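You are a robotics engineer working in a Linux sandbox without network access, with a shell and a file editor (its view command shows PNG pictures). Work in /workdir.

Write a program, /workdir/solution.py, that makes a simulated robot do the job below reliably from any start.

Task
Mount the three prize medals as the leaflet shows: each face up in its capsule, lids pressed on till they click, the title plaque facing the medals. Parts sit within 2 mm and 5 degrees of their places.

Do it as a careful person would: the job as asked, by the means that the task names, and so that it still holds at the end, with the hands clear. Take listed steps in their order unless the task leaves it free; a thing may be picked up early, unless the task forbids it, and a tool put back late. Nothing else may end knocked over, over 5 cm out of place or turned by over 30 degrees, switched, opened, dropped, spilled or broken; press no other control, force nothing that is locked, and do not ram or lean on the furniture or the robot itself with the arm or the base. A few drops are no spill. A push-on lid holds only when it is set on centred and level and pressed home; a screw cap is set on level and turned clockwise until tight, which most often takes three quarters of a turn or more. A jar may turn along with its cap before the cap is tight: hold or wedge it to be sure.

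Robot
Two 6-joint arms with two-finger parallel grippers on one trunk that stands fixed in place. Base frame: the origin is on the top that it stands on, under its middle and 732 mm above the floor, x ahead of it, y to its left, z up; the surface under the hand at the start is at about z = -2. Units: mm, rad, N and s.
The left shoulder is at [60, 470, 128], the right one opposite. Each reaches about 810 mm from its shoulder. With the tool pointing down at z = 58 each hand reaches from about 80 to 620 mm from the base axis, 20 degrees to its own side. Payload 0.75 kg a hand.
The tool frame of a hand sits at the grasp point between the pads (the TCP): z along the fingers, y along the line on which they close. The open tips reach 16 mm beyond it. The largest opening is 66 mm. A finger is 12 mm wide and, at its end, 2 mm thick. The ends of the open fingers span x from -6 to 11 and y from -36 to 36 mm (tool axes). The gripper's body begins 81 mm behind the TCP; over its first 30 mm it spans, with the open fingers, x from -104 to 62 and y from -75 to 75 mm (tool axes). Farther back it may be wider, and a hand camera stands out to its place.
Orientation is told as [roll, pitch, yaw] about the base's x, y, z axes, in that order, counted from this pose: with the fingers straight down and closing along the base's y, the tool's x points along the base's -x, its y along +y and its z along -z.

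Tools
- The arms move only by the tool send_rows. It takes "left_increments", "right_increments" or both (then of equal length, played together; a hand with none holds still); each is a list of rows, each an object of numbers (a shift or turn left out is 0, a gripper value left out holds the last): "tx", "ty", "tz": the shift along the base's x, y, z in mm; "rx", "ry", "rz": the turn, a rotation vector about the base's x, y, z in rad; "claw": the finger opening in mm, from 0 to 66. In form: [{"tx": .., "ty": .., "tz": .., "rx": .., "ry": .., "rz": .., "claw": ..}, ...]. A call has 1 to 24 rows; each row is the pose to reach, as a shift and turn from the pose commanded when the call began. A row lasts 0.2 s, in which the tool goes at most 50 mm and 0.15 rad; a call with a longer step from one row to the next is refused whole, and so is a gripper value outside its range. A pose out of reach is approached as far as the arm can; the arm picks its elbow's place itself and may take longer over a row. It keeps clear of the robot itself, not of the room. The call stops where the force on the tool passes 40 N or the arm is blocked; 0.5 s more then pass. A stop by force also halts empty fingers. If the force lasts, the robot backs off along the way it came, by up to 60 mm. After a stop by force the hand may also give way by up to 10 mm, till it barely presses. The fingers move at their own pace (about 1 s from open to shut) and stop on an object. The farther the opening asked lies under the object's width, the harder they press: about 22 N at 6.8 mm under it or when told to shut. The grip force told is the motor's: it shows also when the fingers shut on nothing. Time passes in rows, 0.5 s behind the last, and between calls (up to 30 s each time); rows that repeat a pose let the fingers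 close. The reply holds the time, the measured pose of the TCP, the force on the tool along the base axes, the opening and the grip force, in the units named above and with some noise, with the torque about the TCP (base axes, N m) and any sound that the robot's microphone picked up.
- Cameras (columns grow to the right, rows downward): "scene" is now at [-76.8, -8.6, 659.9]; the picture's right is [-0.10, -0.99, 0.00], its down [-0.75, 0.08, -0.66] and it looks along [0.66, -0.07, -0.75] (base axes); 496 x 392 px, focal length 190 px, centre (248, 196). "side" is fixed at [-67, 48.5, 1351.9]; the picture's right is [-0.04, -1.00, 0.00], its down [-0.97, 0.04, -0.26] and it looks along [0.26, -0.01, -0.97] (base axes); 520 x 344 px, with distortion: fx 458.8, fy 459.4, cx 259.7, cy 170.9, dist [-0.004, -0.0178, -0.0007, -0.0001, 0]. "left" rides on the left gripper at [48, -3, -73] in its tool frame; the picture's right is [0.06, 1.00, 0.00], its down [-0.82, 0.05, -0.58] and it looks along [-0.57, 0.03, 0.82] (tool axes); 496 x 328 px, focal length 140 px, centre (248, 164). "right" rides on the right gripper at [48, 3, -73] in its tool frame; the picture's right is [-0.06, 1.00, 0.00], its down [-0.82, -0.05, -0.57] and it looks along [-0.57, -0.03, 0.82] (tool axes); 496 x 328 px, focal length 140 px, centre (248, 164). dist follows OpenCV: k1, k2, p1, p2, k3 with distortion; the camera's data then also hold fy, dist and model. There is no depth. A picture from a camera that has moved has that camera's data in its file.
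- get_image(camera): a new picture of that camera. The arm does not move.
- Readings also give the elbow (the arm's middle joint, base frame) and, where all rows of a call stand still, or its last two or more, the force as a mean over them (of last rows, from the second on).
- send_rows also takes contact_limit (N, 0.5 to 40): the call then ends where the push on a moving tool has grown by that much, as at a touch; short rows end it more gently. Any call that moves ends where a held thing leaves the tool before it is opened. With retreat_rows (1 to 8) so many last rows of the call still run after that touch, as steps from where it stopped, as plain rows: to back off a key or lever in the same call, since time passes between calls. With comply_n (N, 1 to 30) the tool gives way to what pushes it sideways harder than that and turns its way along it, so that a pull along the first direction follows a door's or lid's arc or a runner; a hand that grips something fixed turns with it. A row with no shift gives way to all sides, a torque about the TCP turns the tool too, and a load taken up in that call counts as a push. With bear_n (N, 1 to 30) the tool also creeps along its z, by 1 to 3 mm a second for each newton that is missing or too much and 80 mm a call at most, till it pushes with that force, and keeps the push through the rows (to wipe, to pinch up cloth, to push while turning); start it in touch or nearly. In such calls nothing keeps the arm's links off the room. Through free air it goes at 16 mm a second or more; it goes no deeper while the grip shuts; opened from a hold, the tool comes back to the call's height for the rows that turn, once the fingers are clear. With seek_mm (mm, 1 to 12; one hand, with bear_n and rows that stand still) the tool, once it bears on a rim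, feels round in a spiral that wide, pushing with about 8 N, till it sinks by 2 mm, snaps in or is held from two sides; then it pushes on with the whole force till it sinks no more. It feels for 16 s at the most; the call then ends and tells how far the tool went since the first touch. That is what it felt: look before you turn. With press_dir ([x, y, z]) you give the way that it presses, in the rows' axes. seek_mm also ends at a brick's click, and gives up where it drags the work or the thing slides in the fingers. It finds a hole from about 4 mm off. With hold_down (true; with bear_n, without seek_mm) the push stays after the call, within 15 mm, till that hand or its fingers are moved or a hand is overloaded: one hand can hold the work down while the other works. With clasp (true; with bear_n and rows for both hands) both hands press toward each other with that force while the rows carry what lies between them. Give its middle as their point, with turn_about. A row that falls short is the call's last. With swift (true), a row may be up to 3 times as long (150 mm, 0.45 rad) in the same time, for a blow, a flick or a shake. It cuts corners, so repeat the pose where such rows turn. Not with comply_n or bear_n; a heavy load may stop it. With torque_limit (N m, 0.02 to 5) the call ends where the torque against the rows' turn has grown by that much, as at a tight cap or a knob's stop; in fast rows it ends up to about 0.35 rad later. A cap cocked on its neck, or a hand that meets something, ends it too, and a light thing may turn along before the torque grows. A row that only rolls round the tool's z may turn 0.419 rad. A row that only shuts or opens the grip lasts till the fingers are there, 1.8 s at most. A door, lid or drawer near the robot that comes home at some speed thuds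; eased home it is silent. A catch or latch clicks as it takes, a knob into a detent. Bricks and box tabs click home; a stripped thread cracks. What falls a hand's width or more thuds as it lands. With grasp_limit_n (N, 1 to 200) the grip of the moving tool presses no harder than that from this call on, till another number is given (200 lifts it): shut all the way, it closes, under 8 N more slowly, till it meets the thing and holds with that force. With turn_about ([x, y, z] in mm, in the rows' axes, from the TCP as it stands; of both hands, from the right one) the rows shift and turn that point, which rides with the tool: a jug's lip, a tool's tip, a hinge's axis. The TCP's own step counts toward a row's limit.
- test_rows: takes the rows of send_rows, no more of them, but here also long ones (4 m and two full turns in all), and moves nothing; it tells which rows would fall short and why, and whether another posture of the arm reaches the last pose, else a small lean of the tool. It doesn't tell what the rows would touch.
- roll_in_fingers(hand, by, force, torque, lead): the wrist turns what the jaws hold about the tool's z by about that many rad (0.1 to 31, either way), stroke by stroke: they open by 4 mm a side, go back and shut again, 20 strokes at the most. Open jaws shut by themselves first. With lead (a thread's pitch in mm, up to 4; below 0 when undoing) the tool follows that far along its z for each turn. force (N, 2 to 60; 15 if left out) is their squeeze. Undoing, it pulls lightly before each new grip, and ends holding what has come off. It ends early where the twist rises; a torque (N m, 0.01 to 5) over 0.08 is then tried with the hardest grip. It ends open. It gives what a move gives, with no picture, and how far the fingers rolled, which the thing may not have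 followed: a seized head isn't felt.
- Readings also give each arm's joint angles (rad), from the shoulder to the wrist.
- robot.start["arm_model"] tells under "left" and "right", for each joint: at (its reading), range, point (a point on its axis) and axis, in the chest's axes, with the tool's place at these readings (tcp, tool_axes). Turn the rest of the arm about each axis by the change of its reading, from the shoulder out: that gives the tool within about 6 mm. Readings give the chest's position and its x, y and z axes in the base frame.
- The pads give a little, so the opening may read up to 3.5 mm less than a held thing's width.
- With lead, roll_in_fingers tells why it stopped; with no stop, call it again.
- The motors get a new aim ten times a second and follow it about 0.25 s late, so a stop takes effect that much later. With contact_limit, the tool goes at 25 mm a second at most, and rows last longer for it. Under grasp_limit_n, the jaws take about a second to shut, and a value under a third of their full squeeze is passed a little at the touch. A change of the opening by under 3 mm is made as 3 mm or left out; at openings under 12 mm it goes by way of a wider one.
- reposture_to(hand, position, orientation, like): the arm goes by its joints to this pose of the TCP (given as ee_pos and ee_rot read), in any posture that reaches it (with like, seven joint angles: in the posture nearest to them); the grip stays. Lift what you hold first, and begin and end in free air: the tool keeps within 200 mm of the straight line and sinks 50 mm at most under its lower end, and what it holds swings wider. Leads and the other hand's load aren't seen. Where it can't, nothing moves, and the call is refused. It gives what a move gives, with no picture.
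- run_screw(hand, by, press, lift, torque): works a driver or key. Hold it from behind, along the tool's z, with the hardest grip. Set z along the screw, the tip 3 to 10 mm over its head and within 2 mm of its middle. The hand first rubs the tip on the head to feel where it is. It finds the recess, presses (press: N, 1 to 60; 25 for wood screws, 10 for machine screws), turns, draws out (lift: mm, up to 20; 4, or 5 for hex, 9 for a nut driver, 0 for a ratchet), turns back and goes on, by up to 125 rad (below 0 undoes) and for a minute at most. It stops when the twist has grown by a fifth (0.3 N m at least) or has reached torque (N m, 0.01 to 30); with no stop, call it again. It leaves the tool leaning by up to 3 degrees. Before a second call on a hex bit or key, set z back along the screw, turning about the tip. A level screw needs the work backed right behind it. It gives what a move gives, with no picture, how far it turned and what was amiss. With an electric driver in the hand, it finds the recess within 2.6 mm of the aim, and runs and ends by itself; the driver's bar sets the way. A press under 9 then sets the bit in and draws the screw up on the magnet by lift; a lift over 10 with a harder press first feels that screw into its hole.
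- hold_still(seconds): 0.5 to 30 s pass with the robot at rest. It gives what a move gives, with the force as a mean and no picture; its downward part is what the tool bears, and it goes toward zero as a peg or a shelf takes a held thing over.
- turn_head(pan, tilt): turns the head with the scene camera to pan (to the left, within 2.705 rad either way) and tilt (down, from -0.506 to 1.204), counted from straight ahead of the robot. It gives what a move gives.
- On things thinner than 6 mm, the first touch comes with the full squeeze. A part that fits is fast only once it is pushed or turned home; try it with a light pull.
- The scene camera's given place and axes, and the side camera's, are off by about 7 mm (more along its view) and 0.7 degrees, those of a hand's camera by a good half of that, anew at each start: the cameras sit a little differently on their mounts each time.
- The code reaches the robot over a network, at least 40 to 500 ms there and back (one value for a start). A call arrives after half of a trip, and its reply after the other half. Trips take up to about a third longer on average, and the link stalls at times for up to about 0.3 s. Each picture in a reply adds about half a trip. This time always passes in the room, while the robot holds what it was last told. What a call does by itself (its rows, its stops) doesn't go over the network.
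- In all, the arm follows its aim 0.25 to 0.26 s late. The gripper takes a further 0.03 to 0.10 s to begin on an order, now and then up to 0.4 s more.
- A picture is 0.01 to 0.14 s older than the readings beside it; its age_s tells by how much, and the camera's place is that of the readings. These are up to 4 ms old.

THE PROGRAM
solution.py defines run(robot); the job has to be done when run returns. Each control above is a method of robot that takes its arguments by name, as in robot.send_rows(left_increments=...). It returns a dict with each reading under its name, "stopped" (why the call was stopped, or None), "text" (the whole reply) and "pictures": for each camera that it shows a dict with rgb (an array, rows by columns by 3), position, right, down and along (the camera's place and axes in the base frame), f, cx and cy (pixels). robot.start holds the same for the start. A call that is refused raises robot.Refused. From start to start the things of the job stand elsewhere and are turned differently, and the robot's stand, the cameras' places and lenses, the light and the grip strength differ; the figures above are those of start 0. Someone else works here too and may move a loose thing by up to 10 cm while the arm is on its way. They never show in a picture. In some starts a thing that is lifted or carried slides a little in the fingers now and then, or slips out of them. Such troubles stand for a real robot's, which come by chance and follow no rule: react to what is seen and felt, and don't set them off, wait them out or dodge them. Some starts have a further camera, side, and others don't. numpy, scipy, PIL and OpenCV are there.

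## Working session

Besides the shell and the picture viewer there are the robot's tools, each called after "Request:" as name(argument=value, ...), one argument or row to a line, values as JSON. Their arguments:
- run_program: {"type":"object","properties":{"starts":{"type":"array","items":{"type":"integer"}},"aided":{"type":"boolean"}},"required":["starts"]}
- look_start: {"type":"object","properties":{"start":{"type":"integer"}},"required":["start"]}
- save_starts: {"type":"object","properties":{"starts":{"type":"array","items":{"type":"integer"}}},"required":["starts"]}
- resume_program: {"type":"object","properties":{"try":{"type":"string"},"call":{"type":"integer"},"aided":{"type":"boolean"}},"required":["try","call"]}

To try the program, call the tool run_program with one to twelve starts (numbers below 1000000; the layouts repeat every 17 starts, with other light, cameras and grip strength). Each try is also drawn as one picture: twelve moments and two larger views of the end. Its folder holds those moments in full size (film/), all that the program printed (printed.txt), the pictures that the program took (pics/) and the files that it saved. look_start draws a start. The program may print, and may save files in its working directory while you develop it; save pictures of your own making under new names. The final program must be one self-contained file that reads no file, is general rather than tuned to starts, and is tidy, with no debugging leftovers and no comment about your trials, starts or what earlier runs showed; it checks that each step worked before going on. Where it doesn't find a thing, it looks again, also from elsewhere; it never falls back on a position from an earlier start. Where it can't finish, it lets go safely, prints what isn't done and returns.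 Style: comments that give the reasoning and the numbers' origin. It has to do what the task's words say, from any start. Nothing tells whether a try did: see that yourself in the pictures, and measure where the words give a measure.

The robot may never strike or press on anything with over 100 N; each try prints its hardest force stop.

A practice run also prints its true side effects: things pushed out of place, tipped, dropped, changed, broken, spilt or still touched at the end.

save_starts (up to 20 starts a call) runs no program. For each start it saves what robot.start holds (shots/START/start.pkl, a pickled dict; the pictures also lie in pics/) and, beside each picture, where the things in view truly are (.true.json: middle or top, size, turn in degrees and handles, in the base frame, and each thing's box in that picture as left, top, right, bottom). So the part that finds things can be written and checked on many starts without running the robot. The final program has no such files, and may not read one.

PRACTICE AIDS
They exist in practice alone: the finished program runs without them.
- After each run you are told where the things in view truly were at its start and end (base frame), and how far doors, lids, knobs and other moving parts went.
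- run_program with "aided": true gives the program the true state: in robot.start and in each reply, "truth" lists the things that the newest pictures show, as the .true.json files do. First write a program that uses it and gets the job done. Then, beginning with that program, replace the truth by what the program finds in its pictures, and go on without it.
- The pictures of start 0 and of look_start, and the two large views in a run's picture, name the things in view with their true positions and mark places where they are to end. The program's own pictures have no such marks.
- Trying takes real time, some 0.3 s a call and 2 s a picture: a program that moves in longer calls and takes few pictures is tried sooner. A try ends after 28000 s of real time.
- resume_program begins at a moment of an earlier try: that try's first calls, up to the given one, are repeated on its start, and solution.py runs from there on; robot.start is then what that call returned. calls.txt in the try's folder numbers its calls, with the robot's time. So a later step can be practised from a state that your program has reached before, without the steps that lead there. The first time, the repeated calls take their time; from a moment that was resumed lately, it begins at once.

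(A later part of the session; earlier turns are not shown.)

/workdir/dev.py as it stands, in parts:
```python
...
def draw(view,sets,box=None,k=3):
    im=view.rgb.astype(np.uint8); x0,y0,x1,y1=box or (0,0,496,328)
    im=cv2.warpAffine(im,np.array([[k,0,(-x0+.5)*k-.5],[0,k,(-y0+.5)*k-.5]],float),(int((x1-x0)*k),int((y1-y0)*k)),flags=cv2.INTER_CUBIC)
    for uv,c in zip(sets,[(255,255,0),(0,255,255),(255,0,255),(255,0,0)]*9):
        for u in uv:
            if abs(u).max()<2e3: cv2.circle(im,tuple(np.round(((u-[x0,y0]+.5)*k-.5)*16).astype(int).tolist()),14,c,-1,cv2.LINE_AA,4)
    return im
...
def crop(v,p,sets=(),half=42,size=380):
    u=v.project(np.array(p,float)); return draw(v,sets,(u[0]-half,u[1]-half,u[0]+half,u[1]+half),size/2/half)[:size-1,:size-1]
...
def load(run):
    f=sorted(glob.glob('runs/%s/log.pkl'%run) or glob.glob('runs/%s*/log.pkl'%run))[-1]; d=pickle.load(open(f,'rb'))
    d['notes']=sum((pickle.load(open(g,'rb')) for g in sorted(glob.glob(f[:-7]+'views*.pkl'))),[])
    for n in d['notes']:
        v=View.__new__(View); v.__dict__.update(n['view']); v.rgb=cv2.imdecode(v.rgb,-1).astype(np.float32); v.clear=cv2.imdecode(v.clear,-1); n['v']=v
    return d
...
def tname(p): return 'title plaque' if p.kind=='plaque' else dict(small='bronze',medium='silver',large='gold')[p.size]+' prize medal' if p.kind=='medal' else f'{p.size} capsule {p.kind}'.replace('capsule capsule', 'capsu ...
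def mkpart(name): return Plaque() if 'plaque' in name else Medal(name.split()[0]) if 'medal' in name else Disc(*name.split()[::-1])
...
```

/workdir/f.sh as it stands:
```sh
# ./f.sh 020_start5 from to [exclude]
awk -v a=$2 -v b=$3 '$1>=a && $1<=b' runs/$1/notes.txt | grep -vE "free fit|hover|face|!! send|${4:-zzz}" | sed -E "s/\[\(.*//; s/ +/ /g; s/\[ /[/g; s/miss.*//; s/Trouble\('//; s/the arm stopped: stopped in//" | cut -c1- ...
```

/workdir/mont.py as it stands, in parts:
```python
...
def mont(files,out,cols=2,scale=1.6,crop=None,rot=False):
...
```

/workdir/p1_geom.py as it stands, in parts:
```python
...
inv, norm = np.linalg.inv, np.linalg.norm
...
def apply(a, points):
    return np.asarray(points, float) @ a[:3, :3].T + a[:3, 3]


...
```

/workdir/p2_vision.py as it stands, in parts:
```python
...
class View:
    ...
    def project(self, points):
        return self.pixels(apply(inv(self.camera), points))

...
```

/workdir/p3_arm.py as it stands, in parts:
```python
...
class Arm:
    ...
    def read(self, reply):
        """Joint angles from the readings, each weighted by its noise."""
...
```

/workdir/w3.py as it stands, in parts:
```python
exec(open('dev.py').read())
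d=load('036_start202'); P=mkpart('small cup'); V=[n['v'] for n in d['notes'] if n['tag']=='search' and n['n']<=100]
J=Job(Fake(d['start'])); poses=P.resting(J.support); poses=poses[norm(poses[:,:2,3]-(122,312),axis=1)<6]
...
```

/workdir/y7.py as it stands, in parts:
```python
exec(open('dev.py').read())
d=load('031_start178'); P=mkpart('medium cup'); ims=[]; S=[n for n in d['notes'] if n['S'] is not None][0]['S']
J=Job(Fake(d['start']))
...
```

View /workdir/v/a.png

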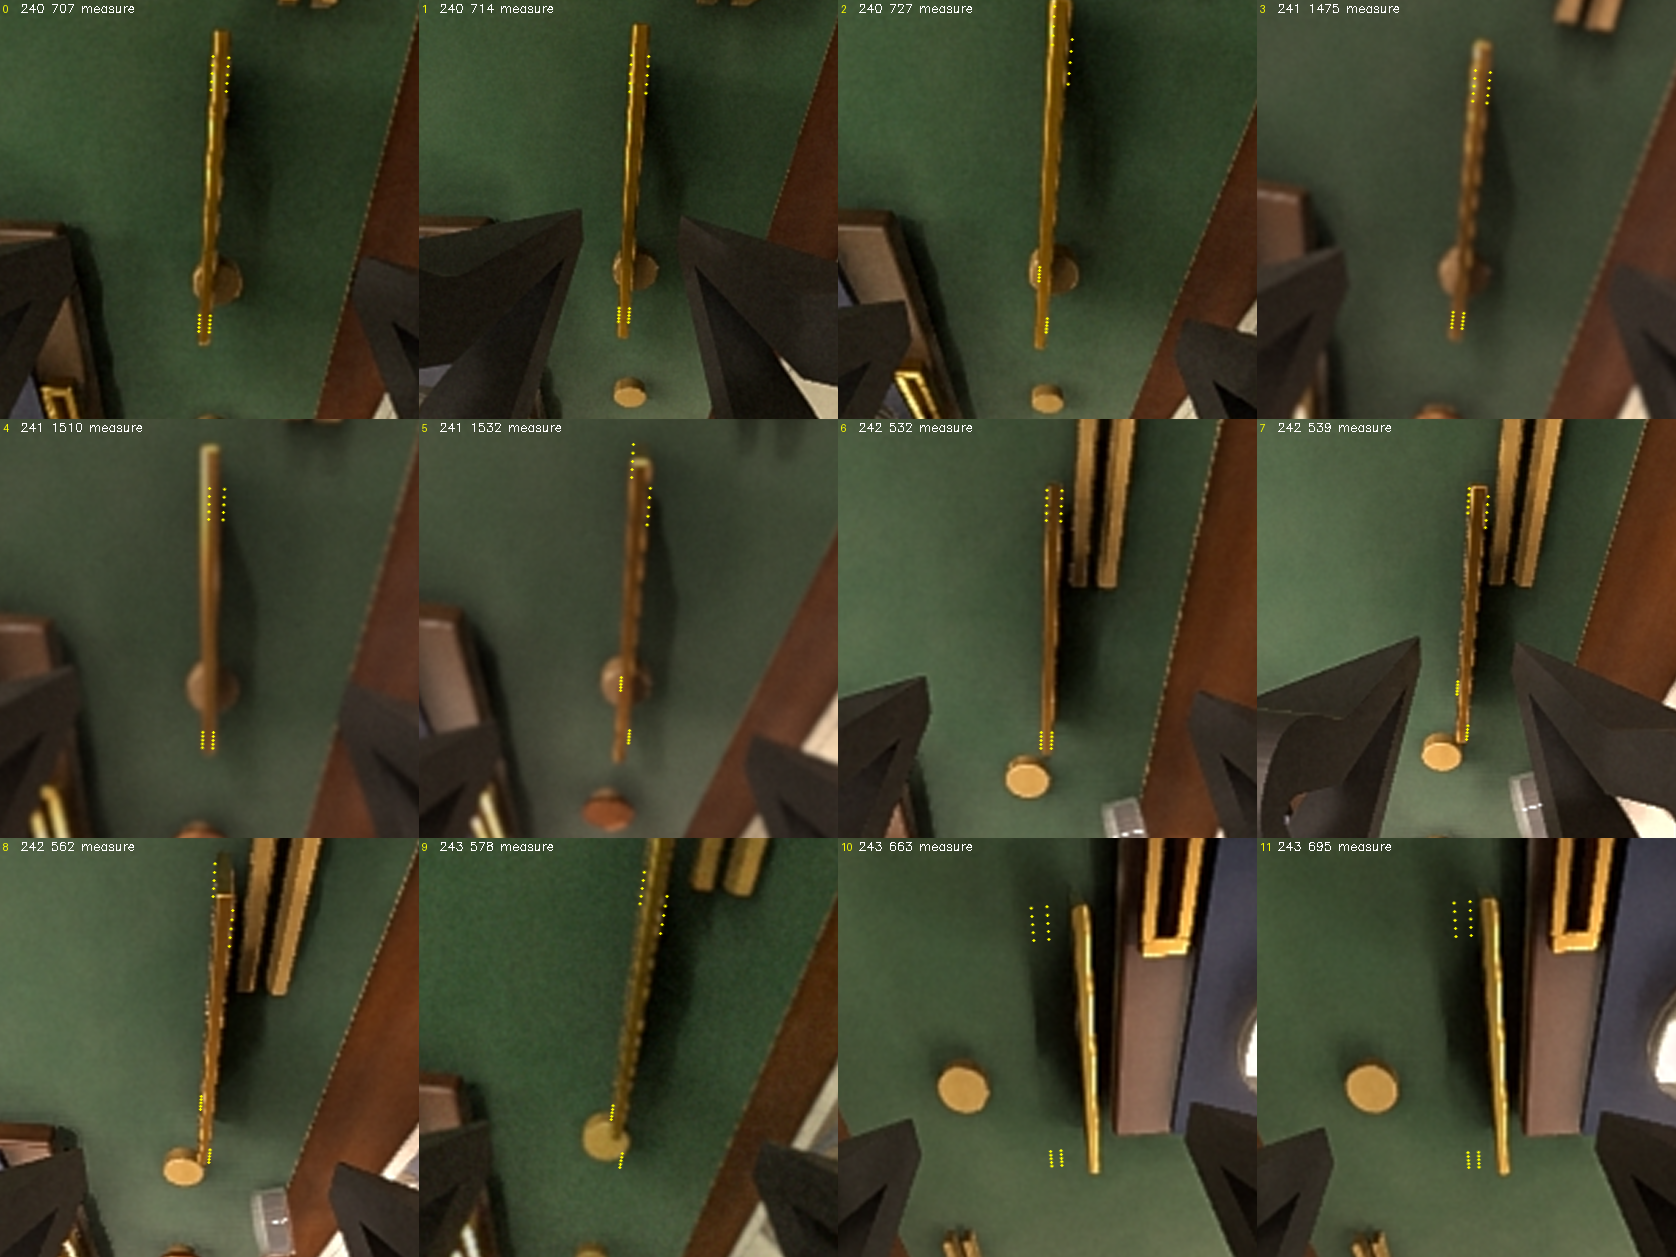

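```bash
cd /workdir && ./f.sh 040_start243 623 720; for s in 244 245 246 247; do grep -n "plaque" runs/040_start$s/notes.txt | sed -E "s/\[\(.*//; s/ +/ /g; s/\[ /[/g" | cut -c1-150 | tail -3; done; grep -h "found title" runs/032_*/notes.txt runs/024_start1{14,20}/notes.txt | awk '$1>30' | sed -E "s/\[\(.*//; s/ +/ /g; s/\[ /[/g" | awk '!s[$(NF-3) $(NF-2)]++' | head; python3 res.py 032 | grep ^start
```

```text
623 found title plaque 0.23 0.75 at [123.8 150.1 0. ] t0.0 TRUE [111.8 159. -0.6] t0 y0
623 PLAN title plaque 2.88 left yaw -90.48 lean 0.25 direct True
625 measure 0.60 12 at [125.4 150.2 -0. ] t0.0 TRUE [111.8 159. -0.6] t0 y0 
628 measure 0.70 14 at [125. 153.7 -0. ] t0.0 TRUE [111.8 159. -0.6] t0 y0 
630 pre [0.2 0. 0. ] 0.90 err [-0.1 0.5 0.8] 
632 grip 3.20 jump [0.6 0.2 0.1]
634 held [9.5 0. 35.7] d [0.2 -0.1 0. ] True at [125.4 156.3 20.3] t0.8 TRUE [112.7 160.2 20.4] t1 y1 
636 held [9.2 0. 35.7] d [-0.2 0.1 0. ] True at [62.5 -2.2 46.6] t6.0 TRUE [57.3 -0.5 46.5] t6 y3 
642 bite [-0. 0.6 -1.1] F [-3.5 7.8 3.6]
643 slid [-1.5 7.2 -5. ] of [-0. 8. -0.] F [1.1 -2.9 5.3]
645 sunk [-2.3 3.5 9.8] tips 45.29 F [-3.7 6.5 9.7] at [36.5 3.5 25.8] t3.9 TRUE [32.2 4.1 25.4] t0 y3
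648 held [9.2 0. 35.7] d [0. 0. 0.] False at [63.6 -1.5 46.7] t6.0 TRUE [59.3 0.5 46.5] t2 y3 
648 TROUBLE title plaque it has to be set down and taken anew')
650 held [9.2 0. 35.7] d [0. 0. 0.] False at [64.4 -2.7 45.6] t6.2 TRUE [59.4 -0.6 45.5] t2 y3 
650 TROUBLE title plaque it has to be set down and taken anew')
652 held [9.2 0. 35.7] d [0. 0. 0.] False at [68.5 76.4 6.4] t0.8 TRUE [60.4 79.3 6.4] t4 y3 
654 held [9.2 0. 35.7] d [0. 0. 0.] False at [68.9 76.3 4.1] t0.6 TRUE [60.4 79.3 4.4] t4 y3 
660 measure 0.90 18 at [73. 76.1 -0. ] t0.0 TRUE [60.5 79.1 -0.6] t0 y3 
660 PLAN title plaque 0.35 right yaw 89.51 lean 0.12 direct True
663 measure 0 1 at [74.1 76.1 -0. ] t0.0 TRUE [60.5 79.1 -0.6] t0 y3 
663 TROUBLE title plaque it is not where it was')
682 found title plaque 0.18 0.42 at [184.6 -76.8 -14. ] t0.0 TRUE [60.5 79.1 -0.6] t0 y3
682 TROUBLE title plaque where no hand gets to, it may be a chance match')
692 found title plaque 0.26 1.00 at [71.9 76.8 0. ] t0.0 TRUE [60.5 79.1 -0.6] t0 y3
692 PLAN title plaque 1.34 right yaw 89.15 lean 0.12 direct True
695 measure 0 2 at [70.6 76.8 -0. ] t0.0 TRUE [60.5 79.1 -0.6] t0 y3 
695 TROUBLE title plaque it is not where it was')
714 found title plaque 0.19 0.42 at [184.7 -72.2 -14. ] t0.0 TRUE [60.5 79.1 -0.6] t0 y3
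714 HOPELESS title plaque Hopeless('neither hand can take it')
717 verify 0.86 [-0.4 -0. -0.1] at [-10.8 -0. 15.9] t0.2 TRUE [-10.7 0.3 15.9] t0 
719 verify 0.98 [0.3 -0.4 0.1] at [-10.1 75.6 16.1] t0.8 TRUE [-10.4 75.3 15.9] t0 

329:742 TROUBLE title plaque Trouble('TEST left the tool row 3 of 19')
330:750 found title plaque 0.30 0.79 at [132.6 214.3 0. ] t0.0 TRUE [134.5 214.5 0.4] t0 y0
331:750 PLAN title plaque 0.42 left yaw -89.65 lean 0.00 direct True
294:625 TROUBLE title plaque Trouble('TEST left the tool row 1 of 19')
295:632 found title plaque 0.30 0.75 at [132.1 216.5 0. ] t0.0 TRUE [132.5 218. 0.4] t0 y1
296:632 PLAN title plaque 0.17 left yaw -89.54 lean 0.00 direct True
340:704 TROUBLE title plaque Trouble('TEST left the tool row 1 of 19')
341:712 found title plaque 0.28 0.75 at [131.5 214.1 0. ] t0.0 TRUE [132.4 215.6 -0.6] t0 y0
342:712 PLAN title plaque 0.96 left yaw -90.48 lean 0.12 direct True
502:1002 TROUBLE title plaque Trouble('TEST left the tool row 15 of 19')
503:1009 found title plaque 0.28 0.95 at [67.8 7.6 0. ] t0.0 TRUE [66.8 8.7 -0.6] t0 y0
504:1009 PLAN title plaque 0.32 right yaw 89.80 lean 0.00 direct True
556 found title plaque 0.32 0.90 at [132.8 216.5 0. ] t0.0 TRUE [132.6 215. -0.6] t0 y0
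904 found title plaque 0.25 0.85 at [120. 174.1 0. ] t0.0 TRUE [120.1 175.1 -0.6] t0 y0
1009 found title plaque 0.27 0.78 at [132.5 209.2 0. ] t0.0 TRUE [133.2 210.4 -0.6] t0 y0
535 found title plaque 0.27 0.85 at [128. 212.4 0. ] t0.0 TRUE [129.5 213.9 -0.6] t9 y0
901 found title plaque 0.26 0.80 at [73.9 39.9 0. ] t0.0 TRUE [73.9 38.7 0.4] t0 y2
404 found title plaque 0.27 0.72 at [118.9 172.4 -0. ] t0.2 TRUE [118.4 169.4 0.4] t0 y1
start180 1067c l z16/27/27 t0/0/0 y+0 | s z16/27/27 t0/0/0 y+1 | m z16/27/27 t0/0/0 y-1 | P z-15 t90 y+1
start181 596c l z16/27/26 t0/0/0 y-1 | s z16/27/26 t0/0/0 y+1 | m z16/9/-0 t0/0/0 y+0 | P z15 t0 y+0
start182 946c l z16/27/26 t0/0/0 y+1 | s z16/27/26 t0/0/0 y+1 | m z16/27/33 t0/0/180 y+1 | P z15 t0 y+0
start183 1047c l z16/27/29 t0/0/14 y-5 | s z16/27/26 t0/0/0 y+1 | m z16/27/16 t0/0/48 y-5 | P z15 t0 y+0
start184 574c l z16/27/26 t0/0/0 y+0 | s z16/27/26 t0/0/0 y+0 | m z16/13/-0 t0/51/0 y+0 | P z15 t0 y+0
start185 939c l z16/28/12 t0/0/26 y-1 | s z16/28/27 t0/0/0 y+0 | m z16/28/27 t0/0/0 y+0 | P z16 t0 y+0
```

```bash
cd /workdir && cat p3_arm.py
```

```text
TIPS = np.array([3.3, 0.0, 15.5])  # the point between the fingers' ends, in the tool's frame


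def hand(point, yaw, lean=0.0):
    """The tool's pose with its tips at a point; with a positive lean it points ahead."""
    return pose(turn(yaw * UP) @ turn((0, -lean, 0)) @ DOWN, point) @ pose(position=-TIPS)


class Trouble(Exception):
    """A step did not work out."""


class Hopeless(Exception):
    """Trying again will not help."""


class Arm:
    """One arm with its camera. All poses are true ones, in the stand's frame.

    The readings are off by degrees, so a Kalman filter learns the errors from the
    pictures. Its state: six joint offsets, the camera's seat on the hand (6), the
    base against the board (4), the board against the stand (3), and each joint's
    play, which is new after every move.
    """

    SIGMA = np.array([0.012, 0.015, 0.015, 0.05, 0.05, 0.06] + [4, 4, 8] + [0.007] * 3 + [10, 10, 10, 0.02]
                     + [0.7, 0.7, 0.003] + [0.0007, 0.001, 0.001, 0.002, 0.004, 0.002])
    # Measured on the arm: a joint stops short of its command by BAND (rad), shoulder
    # and elbow give way by SAG (rad per mm of lever to the wrist), and each joint is
    # a spring of STIFFNESS (N mm per rad).
    BAND = np.array([4.3, 10.5, 7.5, 2.2, 1.7, 4]) * 1e-3
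    SAG = np.array([0, 41e-6, 35e-6, 0, 0, 0])
    STIFFNESS = np.array([43, 170, 150, 10, 37, 10]) * 1e3

    def __init__(self, robot, side):
        self.robot, self.side, self.sign = robot, side, 1 if side == "left" else -1
        self.model = Kinematics(robot.start, side)
        self.clicks = 0
        self.read(robot.start)
        self.nominal_mount = inv(self.model.forward(self.q)) @ View(robot.start["pictures"][side]).camera
        self.base, self.state, self.covariance = np.eye(4), np.zeros(25), np.diag(self.SIGMA ** 2)
        self.command, self.trim, self.parked = None, np.zeros(6), False
        rest = pose(DOWN, (290, self.sign * 430, 240))
        self.rest = self.model.inverse(rest, self.model.posture(rest))
        self.part, self.held, self.grip_yaw = None, None, 0.0

    def read(self, reply):
        """Joint angles from the readings, each weighted by its noise."""
        self.width, self.squeeze = reply[self.side + "_gripper_width"], reply[self.side + "_finger_force"]
        self.force = np.array(reply[self.side + "_force"])
        self.clicks += "snap" in str(reply.get("heard"))
        q = np.array(reply[self.side + "_joint angles"])[Kinematics.JOINTS]
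        rotation = Rotation.from_euler("xyz", reply[self.side + "_ee_rot"]).as_matrix() @ DOWN
        tool, jacobian = self.model.jacobian(q)
        weights = np.repeat([1 / 0.1, 1 / 0.003], 3)
        error = gap(tool, pose(rotation, reply[self.side + "_ee_pos"])) * weights
        self.q = q + np.linalg.lstsq(np.vstack([jacobian * weights[:, None], np.eye(6) / 0.001]),
                                     np.r_[error, np.zeros(6)], rcond=None)[0]

    def board(self, state):
        return level((state[16], state[17], 0), state[18])

    def frame(self, state):
        return self.board(state) @ level(state[12:15], state[15]) @ self.base

    def mount(self, state):
        return self.nominal_mount @ nudge(state[6:12])

    def tool(self, q=None, state=None):
        q, state = self.q if q is None else q, self.state if state is None else state
        return self.frame(state) @ self.model.forward(q + state[:6] + state[19:])

    def tips_z(self):
        """The height of the fingertips' lowest corner."""
        return apply(self.tool(), [(x, 0, TIPS[2]) for x in (-1.0, 7.5)])[:, 2].min()

    def bearing(self, point):
        """The direction from the shoulder to a point."""
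        way = point - apply(self.frame(self.state), self.model.points[0])
        return np.arctan2(way[1], way[0])

    def joints(self, target, near=None):
        """The joint readings at which the tool truly has this pose."""
        target = inv(self.frame(self.state)) @ target
        q = self.model.inverse(target, self.model.posture(target) if near is None else near)
        if q is not None:
            q = q - self.state[:6] - self.state[19:]
        if q is None or (q < self.model.limits[:, 0] + 0.04).any() or (q > self.model.limits[:, 1] - 0.04).any():
            raise Trouble("out of reach")
        return q

    def picture(self):
        view = View(self.robot.get_image(camera=self.side)["pictures"][self.side])
        view.q, view.width = self.model.inverse(view.camera @ inv(self.nominal_mount), self.q), self.width
        if view.q is None:
            view.q = self.q
        return view

    def fit_mount(self, views):
        """Find the camera's seat from the outline of the open fingers."""
        rows, view = finger_outline(views[0].width), views[0]
        darkness = np.mean([np.log(view.rgb + 10) @ np.float32(DARK) for view in views], 0)
        points = apply(inv(self.nominal_mount), rows[:, :3])
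        along = unit(view.pixels(apply(inv(self.nominal_mount), rows[:, :3] + rows[:, 3:6])) - view.pixels(points))
        inward = along[:, ::-1] * (1, -1)
        shifts = np.mgrid[-10:10.1:0.75, -10:10.1:0.75, -21:21.1:1.5].reshape(3, -1).T
        pixels = view.pixels(points - shifts[:, None])
        contrast = view.sample(pixels + inward, darkness) - view.sample(pixels - inward, darkness)
        start = np.zeros(25)
        start[6:9] = shifts[np.clip(contrast, -0.1, 0.3).mean(1).argmax()]
        terms = [(view, lambda eye: rows, lambda x: inv(self.mount(x))) for view in views]
        fit = Fit(terms, np.diag(self.SIGMA ** 2), (3, 2, 2), start)
        note(self.side, 'mount', fit.share, fit.x[6:9])  #D
        if fit.share < 0.45:
            raise Trouble("the fingers do not show")
        self.state, self.covariance = fit.x, fit.covariance

    def learn(self, views):
        """Start the filter. The edges may lie 50 px off as yet, so guesses are tried till one suits all views.

        With the right one, over 80 % of the edges are found; with one that suits the first view alone, about 55 %.
        """
        self.fit_mount(views)
        prior, tried = (self.state, self.covariance), []

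        def agreement(guess):
            self.state, self.covariance = copy.deepcopy(prior)
            if self.locate(views[0], guess=guess) < 0.6:
                return 0
            return np.mean([self.locate(view) for view in views[1:] + views[:1]])

        for guess in np.random.default_rng(0).multivariate_normal(np.zeros(25), self.covariance, 200):
            tried.append((agreement(guess), guess))
            if tried[-1][0] > 0.78:
                note('  learnt', len(tried), tried[-1][0])  #D
                return
        if agreement(max(tried, key=lambda trial: trial[0])[1]) < 0.5:
            raise Trouble("the hand's camera does not find the stand")

    def locate(self, view, covered=(), guess=None):
        """Correct the filter by the edges of stand and board, and give the view its true pose.

        Returns the share of the edges that were found.
        """
        self.state[19:], self.covariance[19:], self.covariance[:, 19:] = 0, 0, 0
        self.covariance[19:, 19:] = np.diag(self.SIGMA[19:] ** 2)
        self.covariance[:6, :6] += np.eye(6) * 0.0004 ** 2
        mount = self.mount(self.state)
        for side in (1, -1):
            finger = view.pixels(apply(inv(mount), [(x, side * (view.width / 2 + y), z) for x, y, z in
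                                                    ((8.5, 0, 15.5), (-1.5, 0, 15.5), (-20, 4, -35))]))
            edge = view.centre[0] + side * 300
            view.hide(np.vstack([finger, (edge, finger[0, 1] + 20), (edge, 400), (finger[2, 0], 400)]), 2)
        view.camera, unhidden = self.tool(view.q) @ mount, view.clear.copy()
        for points in covered:
            view.hide(view.project(points), 2)

        def stand(x):
            return inv(self.tool(view.q, self.state + x) @ self.mount(self.state + x))

        terms = [(view, crisp_outline, stand), (view, board_outline, lambda x: stand(x) @ self.board(self.state + x))]
        fit = (Fit(terms, self.covariance, (8, 4, 2, 2)) if guess is None else
               Fit(terms, self.covariance, (24, 16, 8, 4, 2, 2), guess))
        view.info = [(int(g.sum()), len(g)) for g in fit.good]  #D
        if fit.hits > 15 and fit.share > 0.5:
            self.state, self.covariance = self.state + fit.x, fit.covariance
        view.tool, view.clear = self.tool(view.q), unhidden
        view.camera = view.tool @ self.mount(self.state)
        return fit.share

    def allow_shift(self):
        """Stand and board are loose: after a touch, let the filter find them anew."""
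        for index, sigma in ((12, 0.3), (13, 0.3), (15, 0.001), (16, 1.0), (17, 1.0), (18, 0.008)):
            self.covariance[index, index] += sigma ** 2

    def sag(self, q):
        _, points, axes = self.model.chain(q)
        return self.SAG * (np.cross(points[4] - points, -UP) * axes).sum(1)

    def sync(self, q):
        """Rows count from the last command, which no reading tells. This sets it outright."""
        command = q - self.sag(q)
        target = self.model.forward(command)
        self.read(self.robot.reposture_to(
            hand=self.side, position=target[:3, 3].tolist(), like=np.insert(command, 2, 0).tolist(),
            orientation=Rotation.from_matrix(target[:3, :3] @ DOWN).as_euler("xyz").tolist()))
        self.command = command

    def rows(self, commands, **more):
        origin = self.model.forward(self.command)
        rows = [dict(zip(("tx", "ty", "tz", "rx", "ry", "rz"), gap(origin, self.model.forward(q)).tolist()), **more)
                for q in commands]
        return {self.side + "_increments": rows}

    def keeps_clear(self, target):
        """Near its shoulder the hand may meet the robot's own body. The robot is asked, with 10 mm to spare."""
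        way = (target[:3, 3] - apply(self.frame(self.state), self.model.points[0])) * (1, 1, 0)
        if norm(way) > 260:
            return True
        commands = [self.joints(shifted(target, z * UP - 10 * unit(way))) for z in (70, 0)]
        return "short" not in self.robot.test_rows(**self.rows(commands))["text"]

    def send(self, commands, claw=None, **options):
        """Play joint commands as rows, with more between them where a step is too long for one row."""
        path = []
        for a, b in zip([self.command] + commands, commands):
            way = gap(self.model.forward(a), self.model.forward(b))
            path += list(np.linspace(a, b, int(max(norm(way[:3]) / 45, norm(way[3:]) / 0.14)) + 2)[1:])
        fingers = {} if claw is None else {"claw": float(claw)}
        for first in range(0, len(path), 24):
            commands = path[first:first + 24]
            reply = self.robot.send_rows(**self.rows(commands, **fingers), **options)
            self.read(reply)
            self.command, self.parked = commands[-1], False
            if reply["stopped"] or "out of reach" in reply["text"]:
                self.command = None
                raise Trouble(f"the arm stopped: {reply['stopped'] or 'out of reach'}")

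    def leg(self, q, target, speed):
        """Postures from q to a pose, easing in and out: on the straight line, or by the joints where it fails."""
        start, path = self.tool(q), [q]
        way = gap(start, target)
        count = int(1.3 * max(norm(way[:3]), 290 * norm(way[3:])) / speed) + 2
        shares = np.arange(1, count + 1) / count
        shares -= 0.3 * np.sin(2 * np.pi * shares) / (2 * np.pi)
        try:
            for step in shares[:, None] * way:
                path.append(self.joints(pose(turn(step[3:]) @ start[:3, :3], start[:3, 3] + step[:3]), path[-1]))
            return path[1:]
        except Trouble:
            return list(q + shares[:, None] * (self.joints(target) - q))

    def move(self, *targets, claw=None, speed=32.0):
        """Go through the poses, with sag and friction offset."""
        path = [self.q]
        for target in targets:
            path += self.leg(path[-1], target, speed)
        commands = [q - self.sag(q) + np.clip((q - before) / 1e-3, -1, 1) * self.BAND
                    for before, q in zip(path, path[1:])]
        self.send(commands + commands[-1:], claw)
        if norm(gap(self.tool(), targets[-1])[:3]) > 15:
            self.command = None
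            raise Trouble("the arm fell short")

    def settle(self, target, rise, gain):
        """Come down on a pose the same way each time, so that friction repeats and can be trimmed."""
        q = self.joints(target, self.q)
        up = self.joints(shifted(target, rise * UP), q) - q
        aside = np.array([0.006, 0, 0, 0.008, 0, 0.012])  # joints that a descent leaves still come from one side
        band, end = np.where(aside > 0, 1, -np.sign(up)) * self.BAND, q - self.sag(q) + self.trim
        top = end + up - band
        self.send([top, top - aside, top - aside, top + 2 * band * (aside > 0)]
                  + [end + up * left + band for left in (0.75, 0.5, 0.25, 0, 0, 0)])
        self.miss = q - self.q  #D
        self.trim = np.clip(self.trim + gain * (q - self.q), -0.02, 0.02)

    def sink_line(self, point):
        """How a point on the hand moves for each mm that the shoulder lowers it."""
        _, points, axes = self.model.chain(self.q)
        frame = self.frame(self.state)
        way = np.cross(frame[:3, :3] @ axes[1], point - apply(frame, points[1]))
        return way / -way[2]

    def sink(self, depth):
        """Lower the tool by the shoulder alone, so that the other joints stay where they stuck."""
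        step = np.eye(6)[1] * depth / -self.model.jacobian(self.q)[1][2, 1]
        count = int(abs(depth) / 2.5) + 1
        self.send([self.command + step * min(k / count, 1) for k in range(1, count + 2)])

    def slide(self, shift, twist=0.0):
        """Move the tips sideways and turn them about the vertical by the wrist alone, which keeps their height."""
        tool, jacobian = self.model.jacobian(self.q)
        jacobian[:3] += np.cross(jacobian[3:].T, tool[:3, :3] @ TIPS).T
        step = np.linalg.solve(jacobian[[0, 1, 5], 3:], np.r_[(shift @ self.frame(self.state)[:3, :3])[:2], twist])
        step = np.r_[0, 0, 0, step + np.clip(step / 0.004, -1, 1) * self.BAND[3:]]
        self.send([self.command + step * share for share in (0.5, 1, 1)])

    def push(self, q, force):
        """Bear straight down from the posture q. A command that merely lay deeper would also push sideways."""
        give = -force * self.model.jacobian(q)[1][2] / self.STIFFNESS
        command = q - self.sag(q) + give + np.clip(give / 0.02, -1, 1) * self.BAND
        self.send([(self.command + command) / 2, command, command])

    def grip(self, claw, force=200, ease=0.0):
        """Move the fingers with the joints unloaded; a joint on the verge of sliding would jump."""
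        rest = self.q - self.sag(self.q) - ease * self.BAND * np.eye(6)[1]
        self.send([rest] * 2)
        self.send([rest], claw, grasp_limit_n=force)

    def rise(self, height, speed=15.0):
        """Up till the tips are at least this high: straight, or by the shoulder alone if the arm is stretched."""
        lift = height - apply(self.tool(), TIPS)[2]
        if lift > 4 and self.q[2] < 0.65:
            self.sink(-lift)
        elif lift > 4:
            self.move(shifted(self.tool(), lift * UP), speed=speed)

    def park(self):
        if not self.parked:
            self.rise(70)
            self.move(self.tool(self.rest), claw=66)
            self.parked = True

    def regain(self):
        """A stop resets the commands of both arms. Take command again.

        The arm that was stopped first rises, and before that lets go of what it is not meant to lift.
        """
        if self.command is None:
            rows = [{"claw": 66}] * (not self.part and self.squeeze > 2 and self.width > 20)
            rows += [{"tz": z} for z in (8, 16, 24, 32)]
            self.read(self.robot.send_rows(**{self.side + "_increments": rows}))
        self.sync(self.q)
```

```bash
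cd /workdir && head -8 runs/040_start243/notes.txt | cut -c1-260; awk '$1>=536 && $1<=700' runs/040_start243/notes.txt | grep -E "measure|held|hover" | sed -E "s/ +/ /g; s/\[ /[/g" | cut -c1-170; python3 - <<'E'
exec(open('dev.py').read())
d=load('040_start243'); ims=[]
for m in d['notes']:
    if 545<=m['n']<=630:
        v=m['v']; print(m['n'],m['tag'],v.info,v.camera[:3,3].round(),end=' | ')
        if m['n'] in range(550,567) or m['n'] in (578,):
            S=[v.project(o(v.camera[:3,3])[:,:3]) for o in (stand_outline,board_outline)]
            im=draw(v,S,None,1.4); cv2.putText(im,'%d %s'%(m['n'],m['tag']),(20,12),0,.4,(255,255,255)); ims.append(im)
mont(ims[:6],'v/a.png',2,1)
E
```

```text
3 stand 0.84
13 left mount 0.92 [-3.5  2.2  5. ]
13   learnt 2 0.88
13 left [-0.1  0.3 -0.1  0.6  0.9  1.8] [0.7 0.7 0. ] [[(164, 174), (47, 55)], [(82, 96), (38, 41)], [(88, 94), (23, 31)], [(89, 113), (21, 27)], [(0, 0), (37, 40)]]
24 right mount 0.90 [-1.1  0.8  2. ]
24   learnt 2 0.94
24 right [-0.3 -0.5  0.1  1.7  1.5 -1.2] [-1.6 -0.2  0. ] [[(145, 147), (54, 56)], [(68, 70), (40, 44)], [(96, 104), (28, 32)], [(145, 173), (24, 24)], [(0, 0), (43, 43)]]
24 found small lid 0.36 0.91 at [  98.2 -248.6    0. ] t0.0 TRUE [ 101.7 -250.    -0.1] t0
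540 measure 0.80 16 at [133.1 213.9 -0. ] t0.0 TRUE [131.9 215.9 -0.6] t0 y0 [(2, 3), (57, 57)]
543 measure 0.55 11 at [133. 214.9 0. ] t0.0 TRUE [131.9 215.9 -0.6] t0 y0 [(0, 0), (41, 41)]
549 held [9.8 0. 33.8] d [0.5 -0.1 0. ] True at [133. 218.9 21.5] t1.0 TRUE [131.8 219.2 20.4] t1 y1 [(0, 0), (19, 20)]
578 measure 0 13 at [124.5 137.8 -0. ] t0.0 TRUE [111.8 159. -0.6] t0 y0 [(1, 5), (51, 51)]
625 measure 0.60 12 at [125.4 150.2 -0. ] t0.0 TRUE [111.8 159. -0.6] t0 y0 [(1, 3), (54, 54)]
628 measure 0.70 14 at [125. 153.7 -0. ] t0.0 TRUE [111.8 159. -0.6] t0 y0 [(0, 0), (34, 34)]
634 held [9.5 0. 35.7] d [0.2 -0.1 0. ] True at [125.4 156.3 20.3] t0.8 TRUE [112.7 160.2 20.4] t1 y1 [(0, 0), (11, 11)]
636 held [9.2 0. 35.7] d [-0.2 0.1 0. ] True at [62.5 -2.2 46.6] t6.0 TRUE [57.3 -0.5 46.5] t6 y3 [(2, 8), (15, 15)]
639 hover [-0.5 0.7] 0.44 [0.3 0.3 0.1] at [38.3 -3.3 31.4] t6.2 TRUE [33.3 -2.5 31.5] t6 y3 [(1, 7), (13, 13)]
641 hover [-0.3 0.7] 5.35 [0.2 0.2 0.1] at [38.8 -4. 36.3] t6.3 TRUE [34.3 -3.5 36.5] t6 y3 [(2, 8), (13, 13)]
648 held [9.2 0. 35.7] d [0. 0. 0.] False at [63.6 -1.5 46.7] t6.0 TRUE [59.3 0.5 46.5] t2 y3 [(1, 8), (15, 15)]
650 held [9.2 0. 35.7] d [0. 0. 0.] False at [64.4 -2.7 45.6] t6.2 TRUE [59.4 -0.6 45.5] t2 y3 [(2, 8), (13, 13)]
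652 held [9.2 0. 35.7] d [0. 0. 0.] False at [68.5 76.4 6.4] t0.8 TRUE [60.4 79.3 6.4] t4 y3 [(3, 5), (8, 8)]
654 held [9.2 0. 35.7] d [0. 0. 0.] False at [68.9 76.3 4.1] t0.6 TRUE [60.4 79.3 4.4] t4 y3 [(3, 5), (8, 8)]
660 measure 0.90 18 at [73. 76.1 -0. ] t0.0 TRUE [60.5 79.1 -0.6] t0 y3 [(13, 31), (45, 45)]
663 measure 0 1 at [74.1 76.1 -0. ] t0.0 TRUE [60.5 79.1 -0.6] t0 y3 [(14, 14), (32, 32)]
695 measure 0 2 at [70.6 76.8 -0. ] t0.0 TRUE [60.5 79.1 -0.6] t0 y3 [(16, 16), (32, 32)]
545 pre [(0, 0), (38, 38)] [128. 271.  94.] | 549 held [(0, 0), (19, 20)] [128. 275. 116.] | 558 search [(13, 14), (51, 51)] [104. 166. 158.] | 560 search [(13, 24), (58, 58)] [-180.  125.  256.] | 562 search [(16, 48), (56, 58)] [-82. 185. 256.] | 564 search [(7, 40), (21, 29)] [ 16. 205. 256.] | 566 search [(0, 0), (38, 41)] [111. 210. 257.] | 569 search [(23, 23), (49, 63)] [-184. -127.  257.] | 571 search [(52, 60), (53, 54)] [ -89. -187.  256.] | 573 search [(39, 41), (26, 27)] [  10. -207.  259.] | 575 search [(0, 0), (41, 41)] [ 106. -213.  259.] | 578 measure [(1, 5), (51, 51)] [117. 196. 146.] | 580 search [(3, 6), (53, 53)] [117. 196. 156.] | 582 search [(13, 24), (53, 57)] [-180.  124.  257.] | 584 search [(19, 56), (57, 57)] [-84. 183. 257.] | 586 search [(11, 40), (24, 31)] [ 16. 203. 257.] | 588 search [(0, 0), (36, 41)] [111. 211. 257.] | 591 search [(23, 23), (54, 64)] [-183. -127.  258.] | 593 search [(53, 62), (54, 54)] [ -89. -188.  257.] | 595 search [(38, 40), (28, 28)] [  11. -207.  258.] | 597 search [(0, 0), (40, 41)] [ 105. -213.  258.] | 599 search [(25, 26), (48, 53)] [-133. -118.  210.] | 601 search [(102, 106), (25, 29)] [-23. -78. 207.] | 603 search [(2, 2), (32, 32)] [  66. -109.  208.] | 605 search [(0, 0), (31, 31)] [ 106. -297.  218.] | 607 search [(6, 6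), (15, 16)] [  17. -349.  219.] | 610 search [(3, 3), (44, 44)] [-103. -307.  219.] | 613 search [(13, 27), (53, 53)] [-130.  114.  208.] | 615 search [(27, 100), (36, 37)] [-18.  75. 207.] | 617 search [(1, 1), (30, 30)] [ 71. 105. 207.] | 619 search [(0, 0), (31, 31)] [111. 295. 216.] | 621 search [(0, 7), (16, 16)] [ 20. 344. 217.] | 623 search [(0, 0), (44, 45)] [-98. 303. 218.] | 625 measure [(1, 3), (54, 54)] [117. 210. 147.] | 628 measure [(0, 0), (34, 34)] [122. 208. 111.] | 630 pre [(0, 0), (32, 32)] [122. 213.  95.] | 
```

View /workdir/v/a.png

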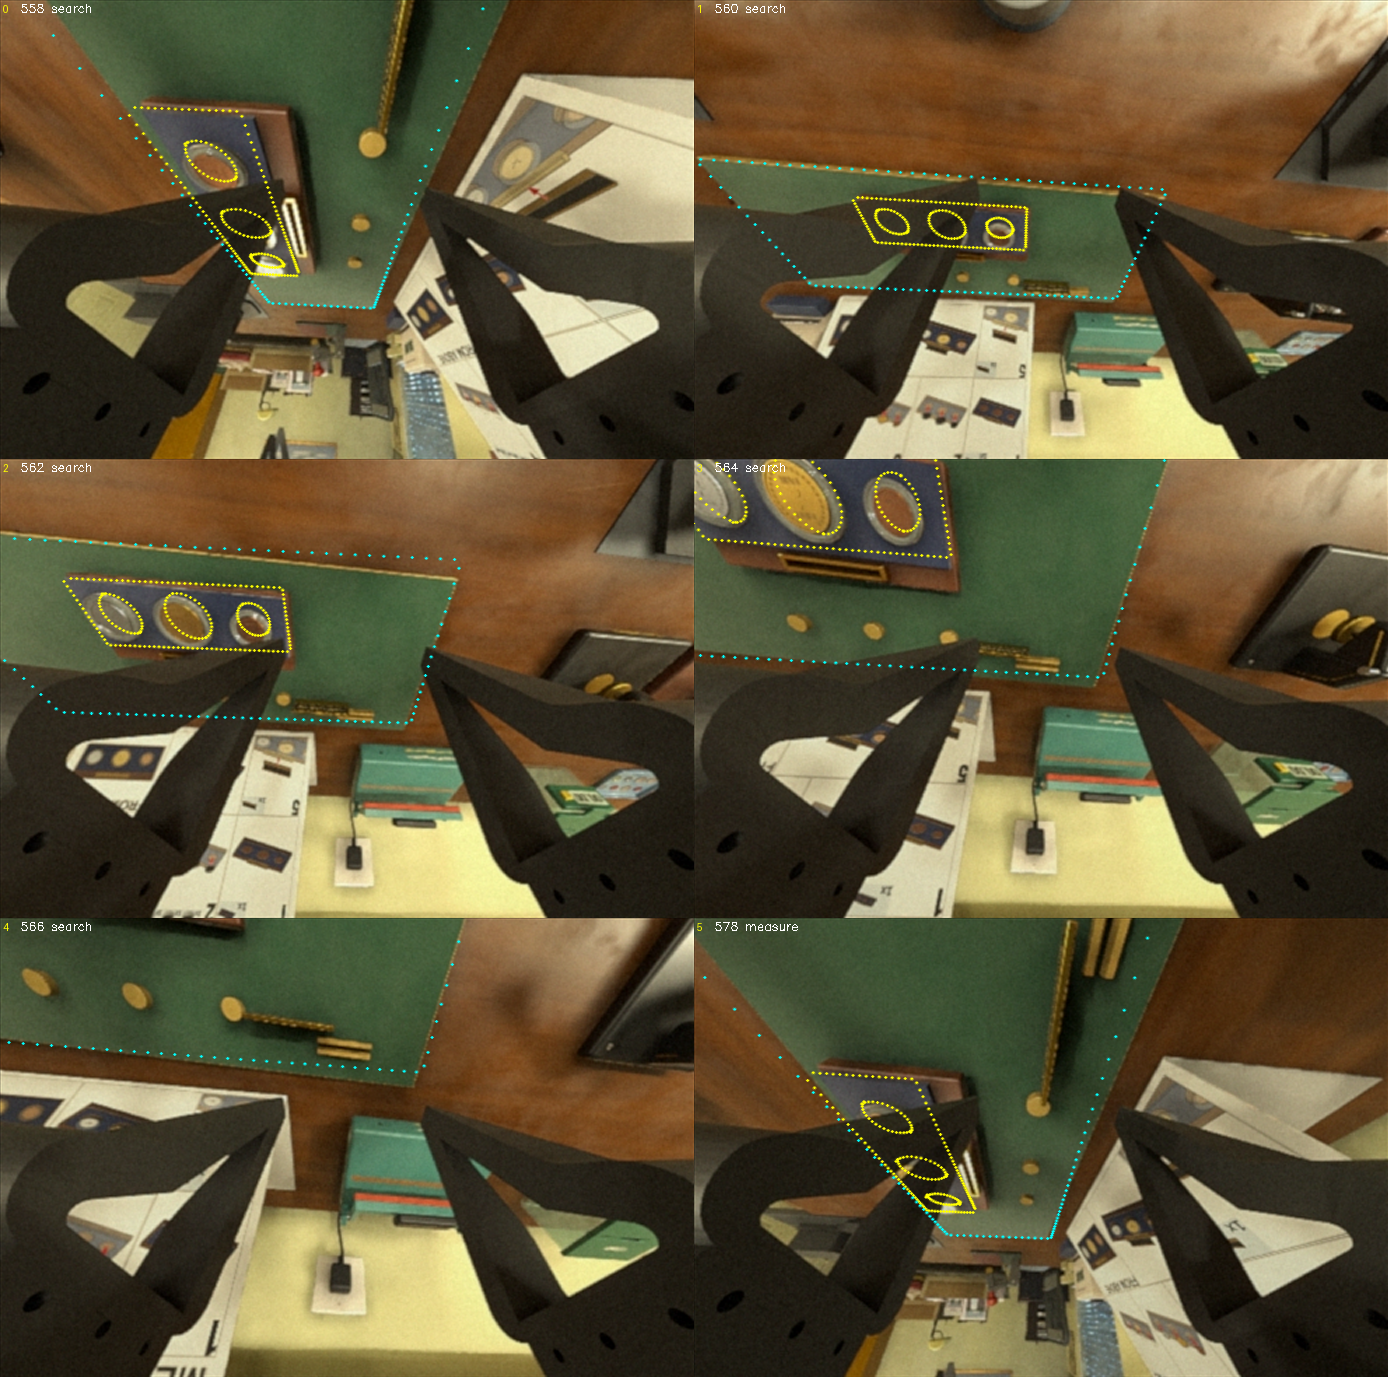

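```bash
cd /workdir && ./f.sh 040_start241 70 135 "pre|held" | head -22; ./f.sh 040_start247 140 215 "pre" | head -30; ./f.sh 040_start242 55 100 "pre" | head -16; python3 - <<'E'
exec(open('dev.py').read())
ims=[]
for run,name,n0,k in (('040_start241','small cup',85,4),('040_start247','medium cup',160,4),('040_start242','small cup',56,4)):
    d=load(run); P=mkpart(name); c0=0
    for m in d['notes']:
        if m['n']>n0 and m['tag'] in('measure','verify') and m['truth'][tname(P)]['tilt']>80 and c0<k:
            v=m['v']; c=apply(inv(m['S']),m['truth'][tname(P)]['centre']); c0+=1
            im=crop(v,c,[],140*45/norm(v.camera[:3,3]-c),340); cv2.putText(im,'%s %d %s'%(run[-3:],m['n'],m['tag']),(20,12),0,.4,(255,255,255)); ims.append(im)
mont(ims,'v/a.png',4,1)
E
```

```text
70 verify 0.97 [-0.2 0.5 0.4] at [-10.6 0.5 16.4] t1.7 TRUE [-10.4 0.3 15.9] t0 
70 PLAN small cup 3.04 left yaw -5.44 lean 1.00 direct False
72 measure 0.85 82 at [174.6 241. -4.7] t34.1 TRUE [177.9 240.8 -4.6] t32 
75 measure 0.73 140 at [173.7 241.4 -3.2] t34.2 TRUE [177.9 240.8 -4.6] t32 
79 grip 37.40 jump [-0.5 -0.4 -0.3]
83 TROUBLE small cup TEST left the tool row 9 of 32')
107 found small cup 0.23 0.58 at [30.8 -305.3 6.8] t6.0 TRUE [85.3 195.6 -0.1] t180
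107 PLAN small cup 5.43 right yaw 90.60 lean -0.25 direct False
109 measure 0.33 32 at [29.4 -310.8 5.4] t15.1 TRUE [85.7 196.9 0.2] t180 
109 TROUBLE small cup it is not where it was')
128 found small cup 0.19 0.74 at [83. 195.5 2.4] t9.1 TRUE [85.4 196.1 0. ] t180
128 PLAN small cup 0.12 left yaw -48.44 lean 0.00 direct True
130 measure 0.97 93 at [84.4 195.9 1.2] t5.5 TRUE [85.8 195.5 -0.1] t180 
133 measure 0.69 66 at [86.1 193.9 -0.3] t7.0 TRUE [86.5 194.6 -0. ] t180 

140 held [3.9 0.1 24.6] d [0.5 -0.2 -0.2] True at [-42.2 237.8 25.4] t0.3 TRUE [-42.3 239.6 25.9] t0 
142 held [3.8 0.1 24.8] d [-0.1 0.2 0. ] True at [-9.5 76.4 40.7] t7.2 TRUE [-9.7 77. 40. ] t7 
148 bite [-0.1 1.3 -4.5] F [0. 0.4 2.1]
149 slid [-0.6 2.2 -4.7] of [-0.8 2.5 -0. ] F [2.2 -3. 1.2]
151 sunk [0.2 0.4 0.5] tips 25.27 F [0.6 1.2 5.4] at [-10.2 76.4 16.5] t6.4 TRUE [-9.8 76.1 16. ] t2
156 verify 1.00 [0.1 1.2 0.1] at [-10.3 77.2 16.1] t0.9 TRUE [-10.1 76.9 15.9] t0 
156 PLAN medium cup 1.20 left yaw -53.60 lean 0.00 direct False
158 measure 1.00 96 at [47.9 282. -0.2] t0.0 TRUE [49.4 281.1 -0.1] t0 
161 measure 0.93 89 at [48.2 281.8 -0.1] t0.0 TRUE [49.4 281.1 -0.1] t0 
165 grip 44.00 jump [-0.1 0.1 0.1]
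167 held [2.7 0.1 25.2] d [-0.5 -0. -0.3] True at [49.1 281.2 25.8] t0.2 TRUE [50.4 281. 25.9] t0 
169 TROUBLE medium cup TEST left the tool row 17 of 26')
176 found medium cup 0.30 0.96 at [-163.2 62.4 -13. ] t13.7 TRUE [-163.3 62.4 -13.9] t180
176 PLAN medium cup 1.60 right yaw 2.15 lean -0.25 direct True
179 measure 1.00 96 at [-161. 63. -14.2] t0.0 TRUE [-161.3 62.6 -14.1] t180 
182 measure 0.79 76 at [-160.6 62.9 -14. ] t0.0 TRUE [-161.3 62.6 -14.1] t180 
186 grip 44.00 jump [-0.2 -0.6 -0.4]
188 held [0.1 0. 24.7] d [0. 0.4 0.1] True at [-159.9 62.1 10.3] t0.2 TRUE [-160.3 62.5 9.9] t180 
190 held [0.2 0. 24.5] d [0. -0.2 0.1] True at [-9.3 -75.4 38.2] t6.3 TRUE [-9.2 -74.2 37. ] t174 
198 bite [-0.1 -0.9 -2.3] F [0.8 0.2 2. ]
199 slid [-0.9 -1.9 -3.1] of [-1.2 -2.3 -0. ] F [1.2 0.8 0.5]
201 sunk [0. -0.3 0.2] tips 24.95 F [1.8 -0.4 6.4] at [-10.4 -78.3 16.2] t4.4 TRUE [-10.4 -77.4 15.9] t180
206 verify 0.99 [0.4 0.3 0.4] at [-10. -77.7 16.4] t6.8 TRUE [-10.3 -77.1 16. ] t180 
211 touch 5.14 F [-3.2 -6.2 21. ] at [-10.6 -79. 16.2] t0.0 TRUE [-10.7 -78. 15.9] t180
215 found medium cup 0.33 0.98 at [-9.8 -76.6 16.4] t12.6 TRUE [-10. -76.3 16.1] t180
215 PLAN medium cup 0.17 right yaw 61.31 lean 0.00 direct True

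55 held [4.9 0.1 24.9] d [-0.5 0.2 0.2] True at [166. 220.8 23.8] t1.0 TRUE [166.6 221.3 23.9] t0 
57 TROUBLE small cup TEST left the tool row 11 of 31')
64 found small cup 0.36 0.88 at [45.5 258.4 20.1] t0.0 TRUE [131.5 145.5 9.9] t90
64 PLAN small cup 0.05 left yaw -38.10 lean 0.00 direct True
66 measure 0.21 20 at [44.9 263.6 21.3] t0.0 TRUE [131.5 145.5 9.9] t90 
66 TROUBLE small cup it is not where it was')
68 found small cup 0.35 1.00 at [42.2 270.7 24. ] t7.2 TRUE [132.5 145.2 10. ] t90
68 PLAN small cup 0.11 left yaw -22.40 lean 0.00 direct True
70 measure 0.95 91 at [38.1 272. 21.5] t0.0 TRUE [131.5 145.5 9.9] t90 
73 measure 0.88 84 at [39.5 271.6 18.7] t3.7 TRUE [132. 145.4 9.9] t90 
79 grip 0.00 jump [-0.4 -0. -0.4]
79 TROUBLE small cup it is not in the fingers')
84 found small cup 0.37 0.96 at [39.5 271.6 22.9] t5.5 TRUE [132.3 145.3 9.9] t90
84 PLAN small cup 0.10 left yaw -65.60 lean 0.00 direct True
86 measure 0.91 87 at [41.7 275.8 21.6] t0.0 TRUE [131.5 145.5 9.9] t90 
89 measure 0.89 85 at [43.7 275.8 18.9] t4.0 TRUE [131.8 145. 9.9] t90 
```

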